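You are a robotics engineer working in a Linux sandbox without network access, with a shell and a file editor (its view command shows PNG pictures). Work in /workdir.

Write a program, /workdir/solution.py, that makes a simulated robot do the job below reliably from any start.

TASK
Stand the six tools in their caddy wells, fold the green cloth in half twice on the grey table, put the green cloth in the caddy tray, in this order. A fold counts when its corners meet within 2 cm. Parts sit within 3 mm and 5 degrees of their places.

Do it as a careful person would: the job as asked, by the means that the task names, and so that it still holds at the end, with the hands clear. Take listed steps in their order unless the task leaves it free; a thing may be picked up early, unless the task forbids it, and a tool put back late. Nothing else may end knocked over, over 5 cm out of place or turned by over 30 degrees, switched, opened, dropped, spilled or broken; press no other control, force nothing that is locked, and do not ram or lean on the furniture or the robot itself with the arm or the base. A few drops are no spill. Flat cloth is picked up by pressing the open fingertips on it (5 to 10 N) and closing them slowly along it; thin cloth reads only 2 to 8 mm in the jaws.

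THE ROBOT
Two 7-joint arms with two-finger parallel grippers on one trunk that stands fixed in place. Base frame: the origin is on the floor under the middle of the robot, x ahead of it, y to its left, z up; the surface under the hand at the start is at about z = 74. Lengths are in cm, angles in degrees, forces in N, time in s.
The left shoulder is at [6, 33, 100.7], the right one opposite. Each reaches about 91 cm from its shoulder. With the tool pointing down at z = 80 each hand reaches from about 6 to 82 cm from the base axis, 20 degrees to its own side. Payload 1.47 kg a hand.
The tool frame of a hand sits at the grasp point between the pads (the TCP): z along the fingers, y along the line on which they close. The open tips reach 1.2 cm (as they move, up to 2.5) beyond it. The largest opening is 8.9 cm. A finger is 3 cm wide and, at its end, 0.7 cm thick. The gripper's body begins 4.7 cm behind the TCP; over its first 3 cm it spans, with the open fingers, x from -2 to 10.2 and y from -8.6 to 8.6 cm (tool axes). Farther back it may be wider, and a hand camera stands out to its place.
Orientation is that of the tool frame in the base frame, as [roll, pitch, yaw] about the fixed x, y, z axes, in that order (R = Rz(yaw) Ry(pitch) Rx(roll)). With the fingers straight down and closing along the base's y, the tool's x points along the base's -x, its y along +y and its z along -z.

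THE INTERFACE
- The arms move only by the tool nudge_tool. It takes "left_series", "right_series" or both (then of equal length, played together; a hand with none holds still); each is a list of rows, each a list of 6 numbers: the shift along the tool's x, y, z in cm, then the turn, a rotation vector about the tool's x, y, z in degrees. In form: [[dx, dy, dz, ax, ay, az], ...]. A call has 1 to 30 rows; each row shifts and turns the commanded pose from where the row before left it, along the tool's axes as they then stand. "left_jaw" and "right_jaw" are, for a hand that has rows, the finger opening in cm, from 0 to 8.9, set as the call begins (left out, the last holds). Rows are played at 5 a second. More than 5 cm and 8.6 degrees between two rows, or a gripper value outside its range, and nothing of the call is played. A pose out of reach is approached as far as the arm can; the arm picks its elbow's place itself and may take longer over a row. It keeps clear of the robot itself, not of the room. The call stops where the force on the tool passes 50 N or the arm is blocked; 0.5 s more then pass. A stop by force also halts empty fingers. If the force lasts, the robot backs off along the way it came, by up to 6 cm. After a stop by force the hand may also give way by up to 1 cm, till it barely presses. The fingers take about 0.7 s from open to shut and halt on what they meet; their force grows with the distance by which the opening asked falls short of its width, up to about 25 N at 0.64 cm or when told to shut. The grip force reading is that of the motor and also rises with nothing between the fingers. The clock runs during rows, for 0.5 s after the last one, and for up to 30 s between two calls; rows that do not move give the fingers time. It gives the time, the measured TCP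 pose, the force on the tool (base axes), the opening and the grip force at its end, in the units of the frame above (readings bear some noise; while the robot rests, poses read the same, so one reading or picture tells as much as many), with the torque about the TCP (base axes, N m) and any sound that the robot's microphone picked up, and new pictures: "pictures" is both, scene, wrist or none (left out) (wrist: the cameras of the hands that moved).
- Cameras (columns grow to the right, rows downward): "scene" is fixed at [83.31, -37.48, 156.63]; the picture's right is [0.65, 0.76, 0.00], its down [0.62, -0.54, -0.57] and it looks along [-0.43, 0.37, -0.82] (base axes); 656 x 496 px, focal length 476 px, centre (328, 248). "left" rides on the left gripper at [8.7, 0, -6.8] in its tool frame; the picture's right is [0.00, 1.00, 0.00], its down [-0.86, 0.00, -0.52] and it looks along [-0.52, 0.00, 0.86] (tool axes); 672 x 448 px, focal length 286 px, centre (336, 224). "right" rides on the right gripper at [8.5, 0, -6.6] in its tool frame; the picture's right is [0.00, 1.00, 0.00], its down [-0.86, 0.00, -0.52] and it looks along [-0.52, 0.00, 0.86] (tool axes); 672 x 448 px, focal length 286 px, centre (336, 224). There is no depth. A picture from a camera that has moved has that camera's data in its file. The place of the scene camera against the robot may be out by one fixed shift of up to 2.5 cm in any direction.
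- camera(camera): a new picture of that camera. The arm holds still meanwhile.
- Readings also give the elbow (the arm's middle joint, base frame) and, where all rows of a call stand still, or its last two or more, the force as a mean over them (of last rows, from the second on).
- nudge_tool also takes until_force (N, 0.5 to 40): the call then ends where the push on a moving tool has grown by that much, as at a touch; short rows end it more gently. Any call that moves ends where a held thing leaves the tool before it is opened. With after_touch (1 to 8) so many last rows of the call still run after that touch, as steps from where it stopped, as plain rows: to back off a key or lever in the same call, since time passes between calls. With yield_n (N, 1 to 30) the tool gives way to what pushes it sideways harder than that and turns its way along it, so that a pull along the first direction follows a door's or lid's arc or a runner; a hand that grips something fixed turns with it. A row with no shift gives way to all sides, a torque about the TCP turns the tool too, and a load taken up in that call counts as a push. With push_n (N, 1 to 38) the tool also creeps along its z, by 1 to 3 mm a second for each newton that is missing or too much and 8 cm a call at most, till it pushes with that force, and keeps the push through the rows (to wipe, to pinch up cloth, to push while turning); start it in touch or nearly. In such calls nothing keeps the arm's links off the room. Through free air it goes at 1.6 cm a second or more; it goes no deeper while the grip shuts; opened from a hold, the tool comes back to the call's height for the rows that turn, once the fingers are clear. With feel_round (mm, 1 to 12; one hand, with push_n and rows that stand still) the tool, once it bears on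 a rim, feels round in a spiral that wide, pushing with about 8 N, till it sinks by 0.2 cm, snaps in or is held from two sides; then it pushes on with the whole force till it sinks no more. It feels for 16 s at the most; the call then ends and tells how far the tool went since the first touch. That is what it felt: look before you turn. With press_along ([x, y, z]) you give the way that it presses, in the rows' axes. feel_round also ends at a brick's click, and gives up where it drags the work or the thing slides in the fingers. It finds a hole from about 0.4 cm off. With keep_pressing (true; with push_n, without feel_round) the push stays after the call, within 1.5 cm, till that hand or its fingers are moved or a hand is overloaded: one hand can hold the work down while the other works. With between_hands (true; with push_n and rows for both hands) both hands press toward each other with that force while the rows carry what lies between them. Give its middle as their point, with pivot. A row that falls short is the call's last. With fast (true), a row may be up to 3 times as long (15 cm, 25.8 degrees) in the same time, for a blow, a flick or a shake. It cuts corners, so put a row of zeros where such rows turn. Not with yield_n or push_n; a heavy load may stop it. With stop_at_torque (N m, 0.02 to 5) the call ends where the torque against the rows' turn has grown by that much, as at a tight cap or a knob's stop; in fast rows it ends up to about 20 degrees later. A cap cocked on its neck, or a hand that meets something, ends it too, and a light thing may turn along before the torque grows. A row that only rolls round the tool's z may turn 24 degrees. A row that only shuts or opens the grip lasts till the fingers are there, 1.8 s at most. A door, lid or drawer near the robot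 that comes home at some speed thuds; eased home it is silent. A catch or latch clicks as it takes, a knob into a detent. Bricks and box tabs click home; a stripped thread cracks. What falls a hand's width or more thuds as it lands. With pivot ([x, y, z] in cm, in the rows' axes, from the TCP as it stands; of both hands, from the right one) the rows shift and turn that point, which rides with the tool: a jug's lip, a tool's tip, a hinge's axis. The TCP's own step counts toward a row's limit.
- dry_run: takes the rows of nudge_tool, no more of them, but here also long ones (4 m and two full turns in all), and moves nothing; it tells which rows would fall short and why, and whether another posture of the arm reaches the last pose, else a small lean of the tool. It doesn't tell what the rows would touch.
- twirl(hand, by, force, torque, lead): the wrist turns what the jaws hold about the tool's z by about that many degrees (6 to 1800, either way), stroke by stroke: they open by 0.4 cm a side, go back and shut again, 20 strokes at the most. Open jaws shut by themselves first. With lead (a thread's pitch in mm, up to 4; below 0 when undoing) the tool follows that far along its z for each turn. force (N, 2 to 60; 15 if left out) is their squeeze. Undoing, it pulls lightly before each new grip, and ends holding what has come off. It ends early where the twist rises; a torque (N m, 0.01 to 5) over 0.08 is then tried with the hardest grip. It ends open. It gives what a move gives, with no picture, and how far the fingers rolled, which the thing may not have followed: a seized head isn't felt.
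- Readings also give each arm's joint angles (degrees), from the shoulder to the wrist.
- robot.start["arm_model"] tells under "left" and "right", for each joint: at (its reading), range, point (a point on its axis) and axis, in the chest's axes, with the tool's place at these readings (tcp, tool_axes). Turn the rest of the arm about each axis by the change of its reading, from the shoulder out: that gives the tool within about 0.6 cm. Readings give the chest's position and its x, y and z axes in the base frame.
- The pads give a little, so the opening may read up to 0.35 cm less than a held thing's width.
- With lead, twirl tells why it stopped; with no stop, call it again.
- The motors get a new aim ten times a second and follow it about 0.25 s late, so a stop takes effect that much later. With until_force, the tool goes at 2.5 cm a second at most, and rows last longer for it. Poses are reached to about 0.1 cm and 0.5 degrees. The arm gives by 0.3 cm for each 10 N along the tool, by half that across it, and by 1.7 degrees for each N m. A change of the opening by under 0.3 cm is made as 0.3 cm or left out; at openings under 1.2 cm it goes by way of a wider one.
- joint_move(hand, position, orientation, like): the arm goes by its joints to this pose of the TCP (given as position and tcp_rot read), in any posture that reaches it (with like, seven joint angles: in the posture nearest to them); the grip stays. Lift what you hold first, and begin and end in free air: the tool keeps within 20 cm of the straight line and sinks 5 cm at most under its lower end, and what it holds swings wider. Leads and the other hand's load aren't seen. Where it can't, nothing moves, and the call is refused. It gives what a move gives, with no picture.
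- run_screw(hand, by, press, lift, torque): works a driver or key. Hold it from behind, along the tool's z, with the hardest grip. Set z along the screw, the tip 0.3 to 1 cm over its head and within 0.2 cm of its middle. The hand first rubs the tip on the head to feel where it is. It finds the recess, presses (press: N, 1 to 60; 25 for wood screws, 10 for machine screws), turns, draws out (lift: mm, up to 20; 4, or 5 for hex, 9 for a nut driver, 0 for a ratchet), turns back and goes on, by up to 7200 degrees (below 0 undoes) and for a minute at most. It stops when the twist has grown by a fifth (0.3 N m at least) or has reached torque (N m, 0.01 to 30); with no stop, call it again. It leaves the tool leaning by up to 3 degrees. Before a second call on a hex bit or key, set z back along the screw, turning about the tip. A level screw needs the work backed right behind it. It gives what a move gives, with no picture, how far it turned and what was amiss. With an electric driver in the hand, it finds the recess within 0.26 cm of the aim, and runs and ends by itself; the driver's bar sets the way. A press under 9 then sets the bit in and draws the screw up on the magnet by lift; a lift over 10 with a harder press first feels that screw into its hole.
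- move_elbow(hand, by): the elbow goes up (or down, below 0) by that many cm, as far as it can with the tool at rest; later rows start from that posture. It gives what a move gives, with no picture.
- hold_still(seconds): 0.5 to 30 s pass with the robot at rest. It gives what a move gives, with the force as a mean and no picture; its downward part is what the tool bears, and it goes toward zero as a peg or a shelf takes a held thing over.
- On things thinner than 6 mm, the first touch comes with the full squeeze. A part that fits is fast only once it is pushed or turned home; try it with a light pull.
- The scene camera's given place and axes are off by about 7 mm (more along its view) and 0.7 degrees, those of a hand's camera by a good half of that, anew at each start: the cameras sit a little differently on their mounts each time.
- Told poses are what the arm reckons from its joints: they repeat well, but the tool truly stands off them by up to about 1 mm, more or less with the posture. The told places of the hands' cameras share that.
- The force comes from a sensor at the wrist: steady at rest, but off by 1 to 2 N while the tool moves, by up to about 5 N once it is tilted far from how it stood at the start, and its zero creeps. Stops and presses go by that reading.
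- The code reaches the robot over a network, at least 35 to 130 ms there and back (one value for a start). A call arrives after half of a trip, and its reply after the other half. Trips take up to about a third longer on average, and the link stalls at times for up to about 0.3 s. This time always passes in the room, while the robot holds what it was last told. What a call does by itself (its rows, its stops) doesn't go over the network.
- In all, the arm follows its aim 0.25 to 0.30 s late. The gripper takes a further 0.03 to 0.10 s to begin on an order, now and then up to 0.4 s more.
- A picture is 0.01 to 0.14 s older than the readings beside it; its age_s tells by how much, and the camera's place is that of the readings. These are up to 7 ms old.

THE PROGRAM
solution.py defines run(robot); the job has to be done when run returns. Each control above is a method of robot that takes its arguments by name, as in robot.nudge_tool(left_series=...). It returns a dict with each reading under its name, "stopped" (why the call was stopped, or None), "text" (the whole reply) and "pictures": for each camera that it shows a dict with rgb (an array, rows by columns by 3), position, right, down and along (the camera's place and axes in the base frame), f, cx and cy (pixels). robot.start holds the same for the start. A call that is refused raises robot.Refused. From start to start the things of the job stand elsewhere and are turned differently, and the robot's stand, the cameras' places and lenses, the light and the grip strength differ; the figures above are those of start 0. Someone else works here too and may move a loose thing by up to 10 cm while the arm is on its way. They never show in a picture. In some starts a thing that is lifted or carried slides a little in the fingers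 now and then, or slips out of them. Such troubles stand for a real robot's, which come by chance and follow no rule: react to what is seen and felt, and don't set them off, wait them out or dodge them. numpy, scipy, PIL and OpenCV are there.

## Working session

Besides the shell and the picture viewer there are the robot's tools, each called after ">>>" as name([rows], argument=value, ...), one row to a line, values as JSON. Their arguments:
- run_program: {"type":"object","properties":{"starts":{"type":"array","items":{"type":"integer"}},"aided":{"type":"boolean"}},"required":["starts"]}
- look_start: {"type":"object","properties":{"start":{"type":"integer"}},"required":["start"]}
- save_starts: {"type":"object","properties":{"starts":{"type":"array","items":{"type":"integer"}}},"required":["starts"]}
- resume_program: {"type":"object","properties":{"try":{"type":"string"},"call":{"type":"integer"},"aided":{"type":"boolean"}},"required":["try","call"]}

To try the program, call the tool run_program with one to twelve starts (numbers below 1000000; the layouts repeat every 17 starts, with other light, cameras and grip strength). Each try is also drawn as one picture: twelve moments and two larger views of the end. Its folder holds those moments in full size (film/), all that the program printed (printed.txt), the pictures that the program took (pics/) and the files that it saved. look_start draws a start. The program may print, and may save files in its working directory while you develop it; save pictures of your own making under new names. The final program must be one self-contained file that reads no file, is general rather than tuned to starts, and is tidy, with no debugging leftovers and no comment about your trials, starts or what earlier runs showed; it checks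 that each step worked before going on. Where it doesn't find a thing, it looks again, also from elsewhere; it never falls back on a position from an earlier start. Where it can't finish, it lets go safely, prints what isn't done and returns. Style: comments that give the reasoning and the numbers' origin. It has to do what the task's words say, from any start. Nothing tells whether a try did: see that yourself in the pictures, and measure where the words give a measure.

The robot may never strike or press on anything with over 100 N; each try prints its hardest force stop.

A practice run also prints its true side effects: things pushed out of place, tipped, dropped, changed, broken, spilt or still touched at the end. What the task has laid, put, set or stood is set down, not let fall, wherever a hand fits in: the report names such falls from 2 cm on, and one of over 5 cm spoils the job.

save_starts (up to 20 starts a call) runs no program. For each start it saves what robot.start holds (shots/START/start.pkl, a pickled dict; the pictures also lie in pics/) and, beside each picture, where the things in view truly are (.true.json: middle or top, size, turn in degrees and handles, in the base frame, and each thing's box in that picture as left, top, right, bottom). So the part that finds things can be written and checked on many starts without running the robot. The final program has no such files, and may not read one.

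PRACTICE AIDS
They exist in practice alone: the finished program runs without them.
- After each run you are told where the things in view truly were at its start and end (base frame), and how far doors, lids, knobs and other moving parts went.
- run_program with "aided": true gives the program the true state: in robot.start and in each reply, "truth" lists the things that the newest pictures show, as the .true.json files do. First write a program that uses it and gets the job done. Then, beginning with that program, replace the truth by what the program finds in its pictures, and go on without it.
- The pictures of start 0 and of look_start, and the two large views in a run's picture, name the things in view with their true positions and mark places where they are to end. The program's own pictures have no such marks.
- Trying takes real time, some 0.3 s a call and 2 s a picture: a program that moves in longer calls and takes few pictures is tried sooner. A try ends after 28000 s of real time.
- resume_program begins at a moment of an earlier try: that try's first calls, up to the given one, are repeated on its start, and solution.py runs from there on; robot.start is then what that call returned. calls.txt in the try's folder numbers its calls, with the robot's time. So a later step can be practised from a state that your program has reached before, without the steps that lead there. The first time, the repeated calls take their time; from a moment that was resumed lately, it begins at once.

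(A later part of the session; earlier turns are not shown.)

```bash
cd /workdir; sed -n 275,342p src/cloth_do.py; cat src/motion.py src/work.py
```

```text
    """A way to take the cloth with both hands: at two tips of its outline, or by the straight side between them."""

    def __init__(self, hands, outline, a, b):
        self.hands, self.tips = hands, {"left": a, "right": b}
        self.apart, self.along = dist(a.point, b.point), unit(b.point - a.point)
        self.edge, self.inward = outline.between(a, b)
        bulge = np.abs((self.edge - a.point) @ self.inward).max()
        self.by_side = 26 < self.apart < CLOTH + 2.5 and bulge < 2.2
        # Best is one whole side of the cloth; a tip that was held last may be only a fold.
        self.worth = 0.15 * min(self.apart, 2 * CLOTH - self.apart)
        self.worth += self.by_side * (2 + 2 * np.exp(-((self.apart - CLOTH) / 2.5) ** 2 - (bulge / 2) ** 2))
        self.worth -= sum(0.7 * min(tip.doubt, 3) + 1.5 * hands.was_held(tip.point) for tip in (a, b))
        if self.by_side and outline.area > 0.85 * CLOTH ** 2:
            # An edge that is turned in opens only where it trails, so the cloth is held across its shorter way.
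            self.worth += np.clip(CLOTH - 0.5 - Box(outline.points, self.inward).length, 0, 1.5)

    def plan(self, shift=np.zeros(2)):
        """How easy the harder pinch and both are, and their poses, were the cloth shifted so."""
        find = self.side_pose if self.by_side else self.tip_pose
        merits, poses = zip(*(find(hand, self.tips[hand], self.tips[OTHER[hand]], shift) for hand in HANDS))
        return min(merits), sum(merits), dict(zip(HANDS, poses))

    def tip_pose(self, hand, tip, other, shift):
        """A pinch just inside a tip, best with its crease nearly along the line that halves the tip.

        A crease across the tip stays in the cloth as a dog-ear, so such a pinch is set deeper.
        """
        options = []
        for turn in (25, -25, 0, 45, -45, 70, -70, 90):
            depth = np.clip(0.6 + 1.9 / np.tan(np.radians(tip.angle / 2)), 2.7 + abs(turn) / 60, 4.3)
            merit, p = self.hands.pinch_pose(hand, tip.point + depth * tip.inward + shift, heading(tip.inward) + 90 + turn,
                                             3.5, other and other.point + 3 * other.inward + shift)
            options.append((merit - 1.5 * ((abs(turn) - 20) / 70) ** 2, p))
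        return max(options, key=lambda option: option[0])

    def side_pose(self, hand, tip, other, shift):
        """A pinch that closes along the edge, so that it doesn't turn the edge in, and spares the corner.

        The two are 23 cm apart; a sharp tip is made of two layers and gets the wider berth.
        """
        onward = SIDE[hand] * self.along
        inset = (self.apart - 23) * np.clip(0.5 + (other.angle - tip.angle) / 250, 0.35, 0.65)
        on_edge = self.edge[np.abs((self.edge - tip.point) @ onward - inset) < 1.5].mean(axis=0) + shift
        for depth in (0.8, 1.8):
            merit, p = self.hands.pinch_pose(hand, on_edge + depth * self.inward, heading(onward), 3.2, on_edge + 23 * onward)
            if np.linalg.norm(p[4:]) < 3 or p[4:] @ self.inward > 0:
                break
        return merit, p


class Spreading:
    def __init__(self, hands):
        self.hands, self.arms = hands, hands.arms
        self.chance = np.random.default_rng(0)
        self.widest, self.luck, self.drags = 0.0, 0.0, 0

    def step(self, outline):
        """Lay the cloth out once more, or first bring it to where both hands can."""
        # Lays that open it no further may keep the same fold in it, so then the choice is varied.
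        self.luck = 0.0 if outline.area > self.widest + 30 else min(self.luck + 0.25, 1.5)
        self.widest = max(self.widest, outline.area)
        hold, poses, shift = self.choose(outline)
        self.drags = self.drags + 1 if shift is not None else 0
        if shift is not None and self.hands.drag(outline, shift):
            return
        if shift is not None or hold is None:
            self.fetch(outline)
        else:
import itertools

import cv2
import numpy as np
from scipy import ndimage
from scipy.optimize import least_squares, minimize
from scipy.spatial.transform import Rotation

# ---------------------------------------------------------------------------
# Moving the hands
#
# A pose is [x, y, z, yaw, lean_x, lean_y]: the place of the shut fingertips,
# the hand's turn about the vertical (0: camera toward the robot, fingers
# closing along y) and the degrees by which the fingers point toward +x and +y.
# ---------------------------------------------------------------------------

HANDS = ("left", "right")
SHOULDER = {"left": np.array([6.0, 33.0, 100.7]), "right": np.array([6.0, -33.0, 100.7])}
SIDE = {"left": 1, "right": -1}
OTHER = {"left": "right", "right": "left"}
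TIP = 2.5    # the shut fingertips lie this far beyond the TCP
OPEN = 8.9   # the largest opening


class Setback(Exception):
    """An attempt failed; it's worth a new look and another one."""


class GiveUp(Exception):
    """A step can't be finished; the text says why."""


def unit(v):
    v = np.asarray(v, float)
    return v / (np.linalg.norm(v) + 1e-12)


def heading(v):
    return np.degrees(np.arctan2(v[1], v[0]))


def towards(degrees):
    return np.array([np.cos(np.radians(degrees)), np.sin(np.radians(degrees))])


def across(v):
    """v turned a quarter to the left."""
    return np.array([-v[1], v[0]])


def wrap(degrees, period=360.0):
    return (degrees + period / 2) % period - period / 2


def dist(a, b):
    return float(np.linalg.norm(np.asarray(a) - np.asarray(b)))


def pose(xy, z, yaw, lean=(0.0, 0.0)):
    return np.array([xy[0], xy[1], z, yaw, lean[0], lean[1]], float)


def at_height(p, z):
    return pose(p, z, p[3], p[4:])


def axes(p):
    """The tool's axes (columns) at a pose."""
    lean = Rotation.from_rotvec([p[5], -p[4], 0.0], degrees=True)
    return (lean * Rotation.from_euler("z", p[3], degrees=True)).as_matrix() @ np.diag([-1.0, 1.0, -1.0])


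def reach_left_over(hand, p):
    """How much farther (cm) the arm could stretch at this pose.

    From the arm model: the wrist joint lies 24.7 cm behind the TCP and 7.6 cm
    off the tool's axis, and comes at most 64.9 cm from the shoulder.
    """
    z = axes(p)[:, 2]
    to_shoulder = SHOULDER[hand] - (p[:3] - (TIP + 24.7) * z)
    along = to_shoulder @ z
    return 64.9 - np.hypot(along, np.linalg.norm(to_shoulder - along * z) - 7.6)


def free_yaw(hand, xy, yaw):
    """The yaw, give or take full turns, as the last joint can do it, and its room (degrees).

    That joint is at its stop where the camera points back along the arm.
    """
    arm = heading(np.asarray(xy[:2]) - SHOULDER[hand][:2])
    turn = (SIDE[hand] * (yaw - arm)) % 360
    return arm + SIDE[hand] * turn, 180 - abs(turn - 180)


def in_reach(hand, p, spare=2.5):
    """The pose, leant away from the shoulder no more than the arm needs to get there."""
    outward = unit(p[:2] - SHOULDER[hand][:2])
    for lean in range(0, 42, 2):
        q = pose(p, p[2], p[3], p[4:] + lean * outward)
        if reach_left_over(hand, q) >= spare:
            break
    return q


def finger_tips(opening):
    """How far the fingertips lie beyond the TCP: the fingers swing back as they open."""
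    return np.interp(opening, (2, 4, 6, OPEN), (TIP, 2.4, 2.1, 1.2))


def hand_boxes(opening):
    """Boxes round one half of the hand, in tool axes from the shut fingertips: (least, most).

    Finger, its root, its knuckle, the body with the camera, and the wrist.
    """
    half, tip = opening / 2, finger_tips(opening) - TIP
    return np.array([[(-1.5, half, -7), (1.5, half + 1.3, tip)],
                     [(-1.7, half, -7), (1.7, half + 2.5, tip - 3.6)],
                     [(-2.0, half, -7), (2.0, half + 4.1, tip - 5.2)],
                     [(-2.0, 0, -30), (10.2, 5.0, -7)],
                     [(-5.0, 0, -30), (5.0, 5.0, -10)]])


def hand_clearance(p, opening, balls):
    """The least distance from the hand to the balls (x, y, z, radius)."""
    local = (balls[:, :3] - p[:3]) @ axes(p)
    local[:, 1] = np.abs(local[:, 1])
    boxes = hand_boxes(opening)[:, :, None]
    outside = np.maximum(np.maximum(boxes[:, 0] - local, local - boxes[:, 1]), 0)
    return np.min(np.linalg.norm(outside, axis=2) - balls[:, 3], initial=9.0)


def aimed(target, z, yaw, tilt=0.0, off=14.0):
    """The pose, with the fingertips at z, whose camera sees the target `off` degrees from the tool's axis."""
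    p = pose((0, 0), z, yaw, -tilt * towards(yaw))
    camera = axes(p) @ (8.6, 0, -6.7 - TIP)
    ray = axes(p) @ (-np.sin(np.radians(off)), 0, np.cos(np.radians(off)))
    p[:2] = np.asarray(target[:2]) - camera[:2] - ray[:2] * (target[2] - z - camera[2]) / ray[2]
    return p


class Arms:
    """Both arms, moved by poses in the base frame."""

    def __init__(self, robot):
        self.robot = robot
        self.reading = robot.start

    def call(self, control, **arguments):
        self.reading = getattr(self.robot, control)(**arguments)
        return self.reading

    def tool_axes(self, hand):
        return Rotation.from_euler("xyz", self.reading[hand + "_tcp_rot"], degrees=True).as_matrix()

    def tcp(self, hand):
        return np.array(self.reading[hand + "_position"], float)

    def gap(self, hand):
        return self.reading[hand + "_finger_gap"]

    def force(self, hand):
        return np.array(self.reading[hand + "_force"], float)

    def pose(self, hand):
        R = self.tool_axes(hand)
        lean = unit(R[:2, 2]) * np.degrees(np.arccos(np.clip(-R[2, 2], -1, 1)))
        upright = Rotation.from_rotvec([-lean[1], lean[0], 0.0], degrees=True).as_matrix() @ R
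        # The last joint reads 180 less than the hand's turn against the arm, which tells the full turns.
        tip = self.tcp(hand) + TIP * R[:, 2]
        arm = heading(tip[:2] - SHOULDER[hand][:2])
        rough = arm + SIDE[hand] * (self.reading[hand + "_joint angles"][6] + 180)
        return pose(tip, tip[2], rough + wrap(heading(-upright[:2, 0]) - rough), lean)

    def move(self, step=4.0, turn=8.0, jaw=None, rest=0, look=False, **options):
        """Take the hands (left=, right=: a pose or a list of poses) along their ways together.

        A row is at most `step` cm and `turn` degrees long; `rest` rows stand
        still at the end. Returns whether the move ran to its end.
        """
        ways = {h: np.vstack([self.pose(h), options.pop(h)]) for h in HANDS if h in options}
        legs = np.max([self._leg_rows(way, step, turn) for way in ways.values()], axis=0)
        marks = np.r_[0.0, np.cumsum(np.maximum(legs, 1e-3))]
        count = int(np.ceil(marks[-1]))
        times = np.linspace(0, marks[-1], count + 1)
        if step > 1.5 and "until_force" not in options:
            # A short first and last row keep held things from swinging and the arm from lagging.
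            count += 1
            times = np.r_[0.0, (np.arange(1, count) - 0.5) / (count - 1), 1.0] * marks[-1]
        rows = {}
        for hand, way in ways.items():
            poses = np.column_stack([np.interp(times, marks, column) for column in way.T])
            rows[hand] = [self._row(a, b) for a, b in zip(poses, poses[1:])] + [[0.0] * 6] * rest
        for first in range(0, count + rest, 30):
            arguments = dict(options)
            for hand in rows:
                arguments[hand + "_series"] = rows[hand][first:first + 30]
                opening = jaw.get(hand) if isinstance(jaw, dict) else jaw
                if opening is not None and first == 0:
                    arguments[hand + "_jaw"] = float(opening)
            if look and first + 30 >= count + rest:
                arguments["pictures"] = "wrist"
            if self.call("nudge_tool", **arguments)["stopped"]:
                return False
        return True

    def stay(self, hands, rows=1, jaw=None, **options):
        """Rows that stand still: for the fingers, for pressing or for a mean of the force."""
        for hand in hands:
            options[hand + "_series"] = [[0.0] * 6] * rows
            if jaw is not None:
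                options[hand + "_jaw"] = float(jaw)
        return not self.call("nudge_tool", **options)["stopped"]

    @staticmethod
    def _leg_rows(way, step, turn):
        change = np.diff(way, axis=0)
        angle = np.abs(change[:, 3]) + np.linalg.norm(change[:, 4:], axis=1)
        return np.maximum(np.linalg.norm(change[:, :3], axis=1) / step, angle / turn)

    @staticmethod
    def _row(a, b):
        Ra, Rb = axes(a), axes(b)
        shift = Ra.T @ ((b[:3] - TIP * Rb[:, 2]) - (a[:3] - TIP * Ra[:, 2]))
        return [float(v) for v in np.r_[shift, Rotation.from_matrix(Ra.T @ Rb).as_rotvec(degrees=True)]]


# ---------------------------------------------------------------------------
# The workplace: what is known of the things, and how to look at them
# ---------------------------------------------------------------------------

CLEAR = 88.0  # fingertips at this height pass over the tallest tool (85.2) and any heap of cloth
PARKED = {"left": pose((30, 45), 104, 120), "right": pose((33, -47), 104, -150)}


class Workplace:
    def __init__(self, robot):
        self.arms = Arms(robot)
        self.mount = {hand: np.zeros(6) for hand in HANDS}
        self.table = Table()
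        self.caddy = None
        self.tools = the_tools()

    def go(self, **move):
        """A move that is meant to touch nothing."""
        if not self.arms.move(**move):
            raise Setback(self.arms.reading["stopped"])
        for hand in HANDS:
            if hand in move and dist(self.arms.pose(hand)[:3], np.atleast_2d(move[hand])[-1, :3]) > 2.5:
                raise Setback(f"the {hand} arm doesn't get there")

    def way_to(self, hand, p):
        """The way to a pose: up, over and down."""
        here = self.arms.pose(hand)
        if dist(here[:2], p[:2]) < 1.5 and abs(here[3] - p[3]) < 10:
            return [p]
        up = at_height(here, max(here[2], CLEAR))
        if SIDE[hand] * here[1] < -15:
            up[0] = max(up[0], 33)  # straight up it would meet the other arm's shoulder
        return [up, at_height(p, max(p[2], CLEAR)), p]

    def park(self, hand):
        if dist(self.arms.pose(hand)[:3], PARKED[hand][:3]) > 3:
            self.go(**{hand: self.way_to(hand, PARKED[hand])})

    def straighten(self, hand):
        """Bring an arm that has worked itself into a cramped posture back to the one in which it began."""
        arms, start = self.arms, self.arms.robot.start
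        p = arms.pose(hand)
        away = p[:2] - SHOULDER[hand][:2]
        out = SHOULDER[hand][:2] + np.clip(np.linalg.norm(away), 42, 62) * unit(away)
        arms.move(**{hand: [pose(out, max(p[2], CLEAR), p[3]), pose(out, CLEAR + 10, p[3])]}, step=3)
        if arms.pose(hand)[2] > CLEAR + 4:
            arms.call("joint_move", hand=hand, position=[42, 28 * SIDE[hand], 106], orientation=[180, 0, 180],
                      like=list(start[hand + "_joint angles"]))

    def view(self, hand):
        """The picture that the hand's camera took at the end of the last move."""
        view = View(self.arms.reading["pictures"][hand], self.mount[hand])
        view.hide_fingers(self.arms.pose(hand)[:3], self.arms.tool_axes(hand), self.arms.gap(hand))
        return view

    def look(self, hand, p, jaw=OPEN):
        self.go(**{hand: self.way_to(hand, in_reach(hand, p))}, jaw=jaw, rest=1, look=True)
        return self.view(hand)

    def find_caddy(self):
        """Look for the caddy, first where the left hand works best, then round that."""
        self.park("right")
        for target in ((46, 7), (46, -12), (46, 26), (62, 7), (34, 7), (46, 7)):
            view = self.look("left", aimed((*target, RIM), 109, 180, tilt=14))
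            score, caddy = spot_caddy(view)
            log('spot', score, caddy and caddy.place)  # DEV
            if score > 0.42:
                self.caddy = caddy
                self.table.add(view, caddy)
                return
        raise GiveUp("I can't find the caddy")

    def calibrate(self, hand):
        """Find how the camera sits on the hand, from the caddy's edges as seen from all round.

        Its told place is off by more than the 1 mm of play that a tool has in its well.
        """
        for _ in range(4):
            self.park(OTHER[hand])
            wells = on_level(self.caddy.to_base((0, 7)), RIM)
            arm = heading(wells[:2] - SHOULDER[hand][:2])
            views, edges, caddies = [], [], []
            for turn, z, tilt, aside in ((70, 92, 0, 0), (180, 101, 20, 7), (180, 92, 0, -7), (290, 92, 0, 0)):
                yaw = arm + SIDE[hand] * turn
                view = self.look(hand, aimed(wells + on_level(aside * towards(yaw + 90), 0), z, yaw, tilt))
                score, caddy = spot_caddy(view, self.caddy)
                if score < 0.3:
                    break
                self.table.add(view, caddy)
                caddy, found, _ = trace_caddy(view, caddy, np.zeros(6), 2.0)
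                views.append(view), edges.append(found), caddies.append(caddy)
            else:
                caddy, mount, share = fit_caddy(views, edges, caddies[-1], np.zeros(6), 2.0)
                log('calibrated', hand, caddy.place, mount, share, self.table.near, self.table.left)  # DEV
                # Under half of the edges fit if the caddy was moved between the views.
                if share > 0.45:
                    self.caddy, self.mount[hand] = caddy, mount
                    return
            self.find_caddy()
        raise GiveUp("I can't see the caddy's edges well enough")

    def follow_caddy(self, hand, views):
        """Where the views show the caddy, if it's still near its known place."""
        mount, caddy = self.mount[hand], self.caddy
        for _ in range(2):
            traced = [trace_caddy(view, caddy, mount, 0.01) for view in views]
            caddy, _, share = fit_caddy(views, [edges for _, edges, _ in traced], traced[0][0], mount, 0.01)
            score = np.mean([edge_score(view, caddy) for view in views])
            log('follow', caddy.place, share, score)  # DEV
            if share > 0.4 and score > 0.35:
                return caddy
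            caddy = spot_caddy(views[0])[1] or self.caddy
        return None
```

```bash
cd /workdir; cat src/cloth_see.py dev/logger.py; cat dev/t_f2.py; cat dev/sum2.sh; cat dev/top.py dev/show.py
```

```text
# ---------------------------------------------------------------------------
# Seeing the cloth
# ---------------------------------------------------------------------------

CLOTH = 31.5   # the side of the square cloth, measured lying flat
SPACING = 0.1  # cm between the points of an outline


def greenness(view):
    """About 0.33 on the cloth, 0.17 where it shines, and near 0 on grey and on teal."""
    r, g, b = cv2.split(cv2.GaussianBlur(view.rgb, (0, 0), 0.8))
    return (g - np.maximum(r, b)) / (g + 0.12)


def fit_line(points):
    middle = points.mean(axis=0)
    direction = np.linalg.svd(points - middle, full_matrices=False)[2][0]
    return middle, direction * np.sign(direction @ (points[-1] - points[0]))


def crossing(a, u, b, v):
    return a + u * ((b - a) @ across(v)) / (u @ across(v))


class Corner:
    """A jutting point of the cloth's outline, with the two edges that run from it."""

    def __init__(self, outline, index):
        steps = np.arange(int(36 / SPACING))
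        count = len(outline.points)
        lines, self.lengths, wobble = [], [], 0.0
        for way in (1, -1):
            arm = outline.points[(index + way * steps) % count]
            seen = outline.seen[(index + way * steps) % count]
            middle, direction = fit_line(arm[4:26])
            wobble = max(wobble, np.std((arm[4:26] - middle) @ across(direction)))
            lines.append((middle, direction))
            self.lengths.append(self._straight_length(arm, seen))
        self.edges = [direction for _, direction in lines]
        self.angle = np.degrees(np.arccos(np.clip(self.edges[0] @ self.edges[1], -1, 1)))
        self.inward = unit(self.edges[0] + self.edges[1])
        self.index, self.point = index, outline.points[index]
        meeting = crossing(*lines[0], *lines[1]) if 25 < self.angle < 150 else self.point
        blunt = dist(meeting, self.point)
        if blunt < 0.5:
            self.point = meeting
        # A corner of the cloth itself that lies flat is square, sharp and straight-edged;
        # what a fold makes of the outline seldom is all three. Under 1 is a sure one.
        self.doubt = np.linalg.norm([(self.angle - 90) / 9, blunt / 0.55, wobble / 0.06])

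    @staticmethod
    def _straight_length(arm, seen):
        """How far the outline runs on without a bend."""
        end = 10
        while end + 5 < len(arm) and seen[end:end + 5].all():
            chord = arm[end + 5] - arm[3]
            if np.abs((arm[3:end + 5] - arm[3]) @ across(unit(chord))).max() > 0.12 + 0.028 * np.linalg.norm(chord):
                break
            end += 5
        return dist(arm[end], arm[0])


class Box:
    """A rectangle round an outline's points, leaving out the few that jut most. Its length lies along `way`."""

    def __init__(self, points, way):
        self.way, self.axes = way, np.array([way, across(way)])
        low, high = np.percentile(points @ self.axes.T, (7, 93), axis=0)
        self.middle, self.size = (low + high) / 2 @ self.axes, high - low
        self.length, self.width = self.size
        self.points = (points - self.middle) @ self.axes.T
        self.off = np.abs((np.abs(self.points) - self.size / 2).max(axis=1))
        self.misfit = self.off.max()

    def to_base(self, local):
        return self.middle + np.asarray(local, float) @ self.axes

    def edge(self, axis, end, round_about, within, at=None):
        """Where the outline truly crosses that axis at one end (1 or -1), by a line through a stretch of it."""
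        out, along = self.points[:, axis], self.points[:, 1 - axis]
        stretch = (end * out > 0) & (np.abs(along - round_about) < within)
        return np.polyval(np.polyfit(along[stretch], out[stretch], 1), round_about if at is None else at)

    def corner(self, *ends):
        """Where the two sides at a corner would meet, and how far short of that the cloth ends."""
        at = np.array(ends) * self.size / 2
        meeting = np.array([self.edge(k, ends[k], at[1 - k] - 6 * ends[1 - k], 3, at[1 - k]) for k in (0, 1)])
        return meeting, np.linalg.norm(self.points - meeting, axis=1).min()


class Outline:
    """The edge of the largest green patch in a view, as it lies on the level z."""

    def __init__(self, view, z):
        self.view, self.z = view, z
        self.green = greenness(view)
        fine = cv2.resize(self.green, None, fx=3, fy=3, interpolation=cv2.INTER_LINEAR) > 0.14
        contours = cv2.findContours(fine.astype(np.uint8), cv2.RETR_EXTERNAL, cv2.CHAIN_APPROX_NONE)[0]
        self.area, self.corners, self.whole = 0.0, [], False
        if not contours or max(map(cv2.contourArea, contours)) < 9 * 300:
            return
        points = view.on_plane((max(contours, key=cv2.contourArea)[:, 0] - 1) / 3, z)
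        points = ndimage.gaussian_filter1d(points, 2.0, axis=0, mode="wrap")
        run = np.r_[0, np.cumsum(np.linalg.norm(np.diff(points, axis=0), axis=1))]
        self.points = np.column_stack([np.interp(np.arange(0, run[-1], SPACING), run, c) for c in points.T])
        x, y = self.points.T
        self.area = (x @ np.roll(y, -1) - y @ np.roll(x, -1)) / 2
        if self.area < 0:
            self.points, self.area = self.points[::-1], -self.area
        self.middle = (self.points.min(axis=0) + self.points.max(axis=0)) / 2
        moments = cv2.moments(self.points.astype(np.float32))
        self.centre = np.array([moments["m10"], moments["m01"]]) / moments["m00"]

        # The edge isn't the cloth's own at the picture's border or beside the black fingers.
        pixels = view.pixels(on_level(self.points, z))
        black = (cv2.blur(view.rgb.max(axis=2), (3, 3)) < 0.3) & (self.green < 0.1)
        black = cv2.morphologyEx(black.astype(np.uint8), cv2.MORPH_OPEN, np.ones((5, 5)))
        self.seen = view.inside(pixels) & (sample(cv2.dilate(black, np.ones((9, 9))), pixels) == 0)
        self.whole = self.seen.mean() > 0.99

        ahead = np.roll(self.points, -18, axis=0) - self.points
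        behind = self.points - np.roll(self.points, 18, axis=0)
        bend = wrap(heading(ahead.T) - heading(behind.T))
        clear = ndimage.minimum_filter1d(self.seen, 31, mode="wrap")
        peaks = (bend == ndimage.maximum_filter1d(bend, 31, mode="wrap")) & (bend > 35) & clear
        self.corners = [Corner(self, i) for i in np.flatnonzero(peaks)]

    def covers(self, points):
        """For each point on the table, whether the cloth lies there."""
        return sample(self.green, self.view.pixels(on_level(points, self.z))) > 0.14

    def agreement(self, other, point):
        """The share of the spots round the point, as far as the other outline's view shows them, on which both agree."""
        spots = point + np.array(list(itertools.product(np.arange(-4, 4.1, 0.5), repeat=2)))
        pixels = other.view.pixels(on_level(spots, self.z))
        spots = spots[other.view.inside(pixels) & (sample(other.view.clear, pixels) > 0.5)]
        return np.mean(self.covers(spots) == other.covers(spots))

    def between(self, a, b):
        """The edge from one corner to another, the shorter way round, and the way into the cloth from it."""
        steps = int(wrap(b.index - a.index, len(self.points)))
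        edge = self.points[(a.index + np.sign(steps) * np.arange(abs(steps))) % len(self.points)]
        return edge, np.sign(steps) * across(unit(b.point - a.point))

    def box(self, way):
        """The rectangle that fits the edge best, with its first axis about along `way`."""
        boxes = [Box(self.points, towards(heading(way) + turn)) for turn in np.arange(-44, 45, 4)]
        rough = min(boxes, key=lambda box: box.off.mean()).way
        boxes = [Box(self.points, towards(heading(rough) + turn)) for turn in np.arange(-3, 3.1, 0.5)]
        return min(boxes, key=lambda box: box.off.mean())

import time as _time, pickle as _pickle
np.set_printoptions(precision=2, suppress=True, linewidth=200)
_logf = open('log.txt', 'w', buffering=1)
def log(*a): print(*a, file=_logf)
class Logged:
    """development only: logs every call, keeps the pictures"""
    def __init__(s, robot):
        s._r = robot; s.start = robot.start; s.Refused = robot.Refused; s.n = 0; s.tr = robot.start.get('truth', []); s.last = robot.start
        s.t0 = _time.time()
    def truth(s, name):
        for t in s.tr:
            if t['name'] == name: return t
    def __getattr__(s, name):
        def f(**a):
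            t = _time.time()
            r = getattr(s._r, name)(**a)
            s.n += 1
            if 'truth' in r: s.tr = r['truth']
            if 'left_position' in r: s.last = r
            hs = [h for h in ('left', 'right') if h + '_series' in a or a.get('hand') == h]
            o = ' '.join('%s=%s' % (k, v) for k, v in a.items() if not k.endswith('series') and k != 'pictures')
            st = (r.get('stopped') or '')
            st = 'TOUCH' if 'as much as was asked' in st else st[:90]
            log('  #%d %s w%.0f t%s %s %s' % (s.n, name[:5], _time.time() - s.t0, r.get('time_s'), o, st),
                  *['| %s %s %s F%s g%s %s j7 %s' % (h[0], np.round(Arms.pose(type('A', (Arms,), {'reading': r, '__init__': lambda s: None})(), h), 2).tolist(), len(a.get(h + '_series', [])), r.get(h + '_force'), r.get(h + '_finger_gap'), r.get(h + '_grip_force'), r[h + '_joint angles'][6]) for h in hs if h + '_position' in r])
            known = ('left_', 'right_', 'chest', 'time_s', 'left joints', 'right joints', 'stopped in', 'stops so far')
            for l in r['text'].split('\n'):
                if not l.startswith(known) and l != 'taken': log('      >', l[:260])
            if r.get('pictures'):
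                d = {k: v for k, v in s.last.items() if k not in ('pictures', 'text')}
                d['truth'] = s.tr
                d['pictures'] = {c: {**p, 'rgb': cv2.imencode('.png', np.ascontiguousarray(p['rgb'][..., ::-1]))[1]} for c, p in r['pictures'].items()}
                _pickle.dump(d, open('r%03d.pkl' % s.n, 'wb'))
                c = s.truth('green cloth')
                if c: log('      cloth', c.get('own_corners'), c.get('lies_open'), c.get('top_z'))
            return r
        return f
def DEV_truth(s, tool):
    t = s.arms.robot.truth(tool.name)
    return ('T', t['centre'], t['tilt']) if t else ()
def DEV_corners(s):
    t = s.arms.robot.truth('green cloth')
    return np.array(t['own_corners']) if t else None
def DEV_square(s, middle, way):
    c = DEV_corners(s)
    if c is None: return ()
    l = (c[:, :2] - middle) @ np.array([way, across(way)]).T
    return 'in', np.round(np.c_[15.3 - np.abs(l), c[:, 2] - 74.1], 1).tolist()
def DEV_pinch(s, poses):
    c = DEV_corners(s)
    if c is None: return
    for h, p in poses.items():
        d = np.linalg.norm(c[:, :2] - p[:2], axis=1); k = d.argmin()
        log('  PINCH', h[0], 'ABCD'[k], '%.1f' % d[k], 'closing off diag %.0f' % abs(wrap(p[3] + 90 - heading(p[:2] - c[k, :2]), 180)), 'lean %.0f' % np.linalg.norm(p[4:]))
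def DEV_meet(s):
    c = DEV_corners(s)
    if c is None: return ''
    d = np.linalg.norm(c[:, None] - c, axis=2)
    return 'MEET ' + str(np.round(np.sort(d[np.triu_indices(4, 1)]), 1).tolist())
def DEV_state(s, outline, box):
    c = DEV_corners(s); extra = []
    if s.folds:
        extra = [np.array([box.length, box.width, box.misfit]), DEV_meet(s), s.place.caddy.to_own(box.middle)]
        if c is not None:
            l = np.c_[(c[:, :2] - box.middle) @ box.axes.T, c[:, 2] - TABLE]
            log('  corners', np.round(l[np.argsort(-l[:, 2])], 1).tolist())
    if c is not None and not s.folds and outline.area > 850:
        # how far each true corner is from where a square through the others would put it
        try:
            ideal = [box.corner(*e) for e in ((-1, -1), (-1, 1), (1, 1), (1, -1))]
            pts = np.array([box.to_base(m) for m, _ in ideal])
            log('  ears', *['%s%.1f/%.1f' % ('ABCD'[k], np.linalg.norm(pts - c[k, :2], axis=1).min(), ideal[np.linalg.norm(pts - c[k, :2], axis=1).argmin()][1]) for k in range(4)])
        except Exception: pass
    log('== %s' % ('spread', 'fold1', 'fold2')[s.folds], round(outline.area), *extra, s.arms.robot.n)
def DEV_hang(s, on):
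    if on:
        s.arms.stay(['right'], 1, pictures='wrist'); c = DEV_corners(s)
        if c is not None: log('** hang', s.arms.gap('right'), DEV_meet(s), np.round(c - s.arms.pose('right')[:3], 1).tolist(), s.arms.robot.n)
def DEV_catch(s, box, label):
    if label: s.arms.stay(['right'], 1, pictures='wrist')
    C = DEV_corners(s)
    if C is None: return
    if not label: s.C0 = C; return
    way = across(box.way); C0 = s.C0
    sg = np.sign((C0[:, :2] - box.middle) @ way); inward = -sg * ((C - C0)[:, :2] @ way)
    top = np.array([C0[k, 2] >= C0[sg == sg[k], 2].max() for k in range(4)])
    log('** catch', label, 'gap', s.arms.gap('right'), 'top %.1f bottom %.1f' % (inward[top].sum(), inward[~top].sum()), s.arms.robot.n)
from lib import *
np.set_printoptions(precision=1,suppress=True,linewidth=220)
for run in sorted(glob.glob('runs/'+sys.argv[1])):
    L=open(run+'/log.txt').read().split('\n'); print(run)
    for l in L:
        if l.startswith(('== fold','** hang gaps','** laid gaps')):
            n=int(l.split()[-1]); f=f'{run}/r{n:03d}.pkl'
            if not glob.glob(f): continue
            d=load(f); t=truth(d,'green cloth')
            if not t: continue
            C=np.array(t['own_corners']); r=np.array(d['right_position'])
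            ref=np.r_[np.median(C[:,0]),np.mean(C[:,1]),74.1] if 'fold1' in l else np.r_[r[:2],74.1] if 'laid' in l else np.r_[np.median(C[:,:2],axis=0),74.1] if 'fold2' in l else r
            print('  %-8s'%l[3:8],*['%s%s'%('ABCD'[k],'[%5.1f %5.1f %5.1f]'%tuple(C[k]-ref)) for k in range(4)], n)
for d in runs/$1_*; do echo "--- ${d#runs/} $(grep 'work area' $d/log.txt | head -1 | cut -c10-19) $(grep -m1 LAND $d/log.txt)"; sed -n '/work area/,$p' $d/log.txt | grep -E '^== |STRETCH|SETBACK|PINCH|GRIP|DRAG|FETCH|  ears|^\*\*' | awk '/== spread/{printf "%s a%s#%s |",e,$3,$4;e="";next} /ears/{e=" "$2" "$3" "$4" "$5;next} /STRETCH/{printf "(%.0f %s%s)\n",$2,$6,$5;next} /SETBACK/{printf "SB:%s\n",substr($0,9,60);next} /PINCH/{if($4<9)printf "%s%s%s%s ",$2,$3,$4,($10>0?"L"$10:"");next} /GRIP/{printf "[%s %s] ",$4,$5;next} /^==/{gsub(/  +/," ");gsub(/, /,",");printf "\n %s ",$0;next} {gsub(/  +/," ");printf "%s ",$0}'; echo; done | grep -v '^$' | sed -E 's/([0-9]\.[0-9])[0-9]+([] ])/\1\2/g'
"""top.py cols run:calls[:cams] ... : cloth as seen from above, true corners in red, found corners with doubt"""
from lib import *
exec(src('motion','view','caddy','cloth_see'))
np.set_printoptions(precision=1,suppress=True,linewidth=200)
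import os
HALF=float(os.environ.get("HALF",25))
def top(d,c,label,half=HALF,px=160/HALF*float(os.environ.get("Z",1))):
    v=View(d['pictures'][c]); o=Outline(v,TABLE+0.1); t=truth(d,'green cloth')
    mid=(o.points.min(0)+o.points.max(0))/2 if o.area else np.array([45,-35])
    st=np.arange(-half,half,1/px); G=np.stack(np.meshgrid(mid[0]-st,mid[1]-st,indexing='ij'),-1)
    im=np.clip(sample(v.rgb,v.pixels(on_level(G,TABLE+.1)))*170,0,255).astype(np.uint8)[...,::-1].copy()
    to=lambda p:(int((mid[1]-p[1]+half)*px),int((mid[0]-p[0]+half)*px))
    if t:
        for k,p in enumerate(t['own_corners']): cv2.circle(im,to(v.on_plane(v.pixels(p),TABLE+.1)),3,(0,0,255),-1 if p[2]<74.25 else 1); cv2.putText(im,'ABCD'[k],np.add(to(p),(-12,-3)),0,0.4,(0,0,200),1)
    for k in o.corners:
        if k.doubt<3: cv2.putText(im,'%.1f'%k.doubt,np.add(to(k.point),(3,10)),0,0.4,(160,0,0),1)
    cv2.putText(im,label+' a%d'%o.area,(3,13),0,0.45,(0,0,0),1); return im
if __name__=='__main__':
    ims=[]
    for a in sys.argv[2:]:
        parts=a.split(':')+['','']
        for run in sorted(glob.glob('runs/'+parts[0])):
            if parts[1] in ('','=='):
                sel=[int(l.split()[-1]) for l in open(run+'/log.txt') if l.startswith('== ') and l.split()[-1].isdigit()]
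                if not parts[1]: sel=[int(f[-7:-4]) for f in sorted(glob.glob(run+'/r[0-9]*.pkl'))]
            else:
                sel=[n for t in parts[1].split(',') for n in range(int(t.partition('-')[0]),int(t.partition('-')[2] or t)+1)]
            for n in sel:
                if not glob.glob(f'{run}/r{n:03d}.pkl'): continue
                d=load(f'{run}/r{n:03d}.pkl')
                for c in d['pictures']:
                    if c[0] in (parts[2] or 'lr'): ims.append(top(d,c,run[14:]+' #%d%s'%(n,c[0])))
    grid(ims,int(sys.argv[1]),1,'viz/a.png'); print(len(ims))
import sys, pickle, glob, cv2, numpy as np
def load(f):
    d=pickle.load(open(f,'rb'))
    for p in d['pictures'].values():
        if p['rgb'].ndim==1: p['rgb']=np.ascontiguousarray(cv2.imdecode(p['rgb'],1)[...,::-1])
    return d
def grid(ims,cols,scale,out):
    h=max(i.shape[0] for i in ims); w=max(i.shape[1] for i in ims)
    rows=(len(ims)+cols-1)//cols
    S=np.zeros((rows*h,cols*w,3),np.uint8)
    for k,i in enumerate(ims): S[k//cols*h:k//cols*h+i.shape[0],k%cols*w:k%cols*w+i.shape[1]]=i
    cv2.imwrite(out,cv2.resize(S,None,fx=scale,fy=scale,interpolation=cv2.INTER_AREA if scale<1 else cv2.INTER_CUBIC))
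if __name__=='__main__':
    # show.py cols scale run[:n,n,..[:cams]] ...
    cols,scale=int(sys.argv[1]),float(sys.argv[2]); ims=[]
    for a in sys.argv[3:]:
        parts=a.split(':')+['','']
        run=glob.glob('runs/'+parts[0])[0]
        fs=sorted(glob.glob(run+'/r[0-9]*.pkl'))
        if parts[1]:
            sel=set()
            for t in parts[1].split(','):
                lo,_,hi=t.partition('-'); sel|=set(range(int(lo),int(hi or lo)+1))
            fs=[f for f in fs if int(f[-7:-4]) in sel]
        for f in fs:
            for c,p in load(f)['pictures'].items():
                if parts[2] and c[0] not in parts[2]: continue
                i=np.ascontiguousarray(p['rgb'][:448,:,::-1]); cv2.putText(i,run.split('/')[-1]+' '+f[-7:-4]+c[0],(5,24),0,0.8,(0,255,255),2); ims.append(i)
    grid(ims,cols,scale,'viz/a.png'); print(len(ims))
```

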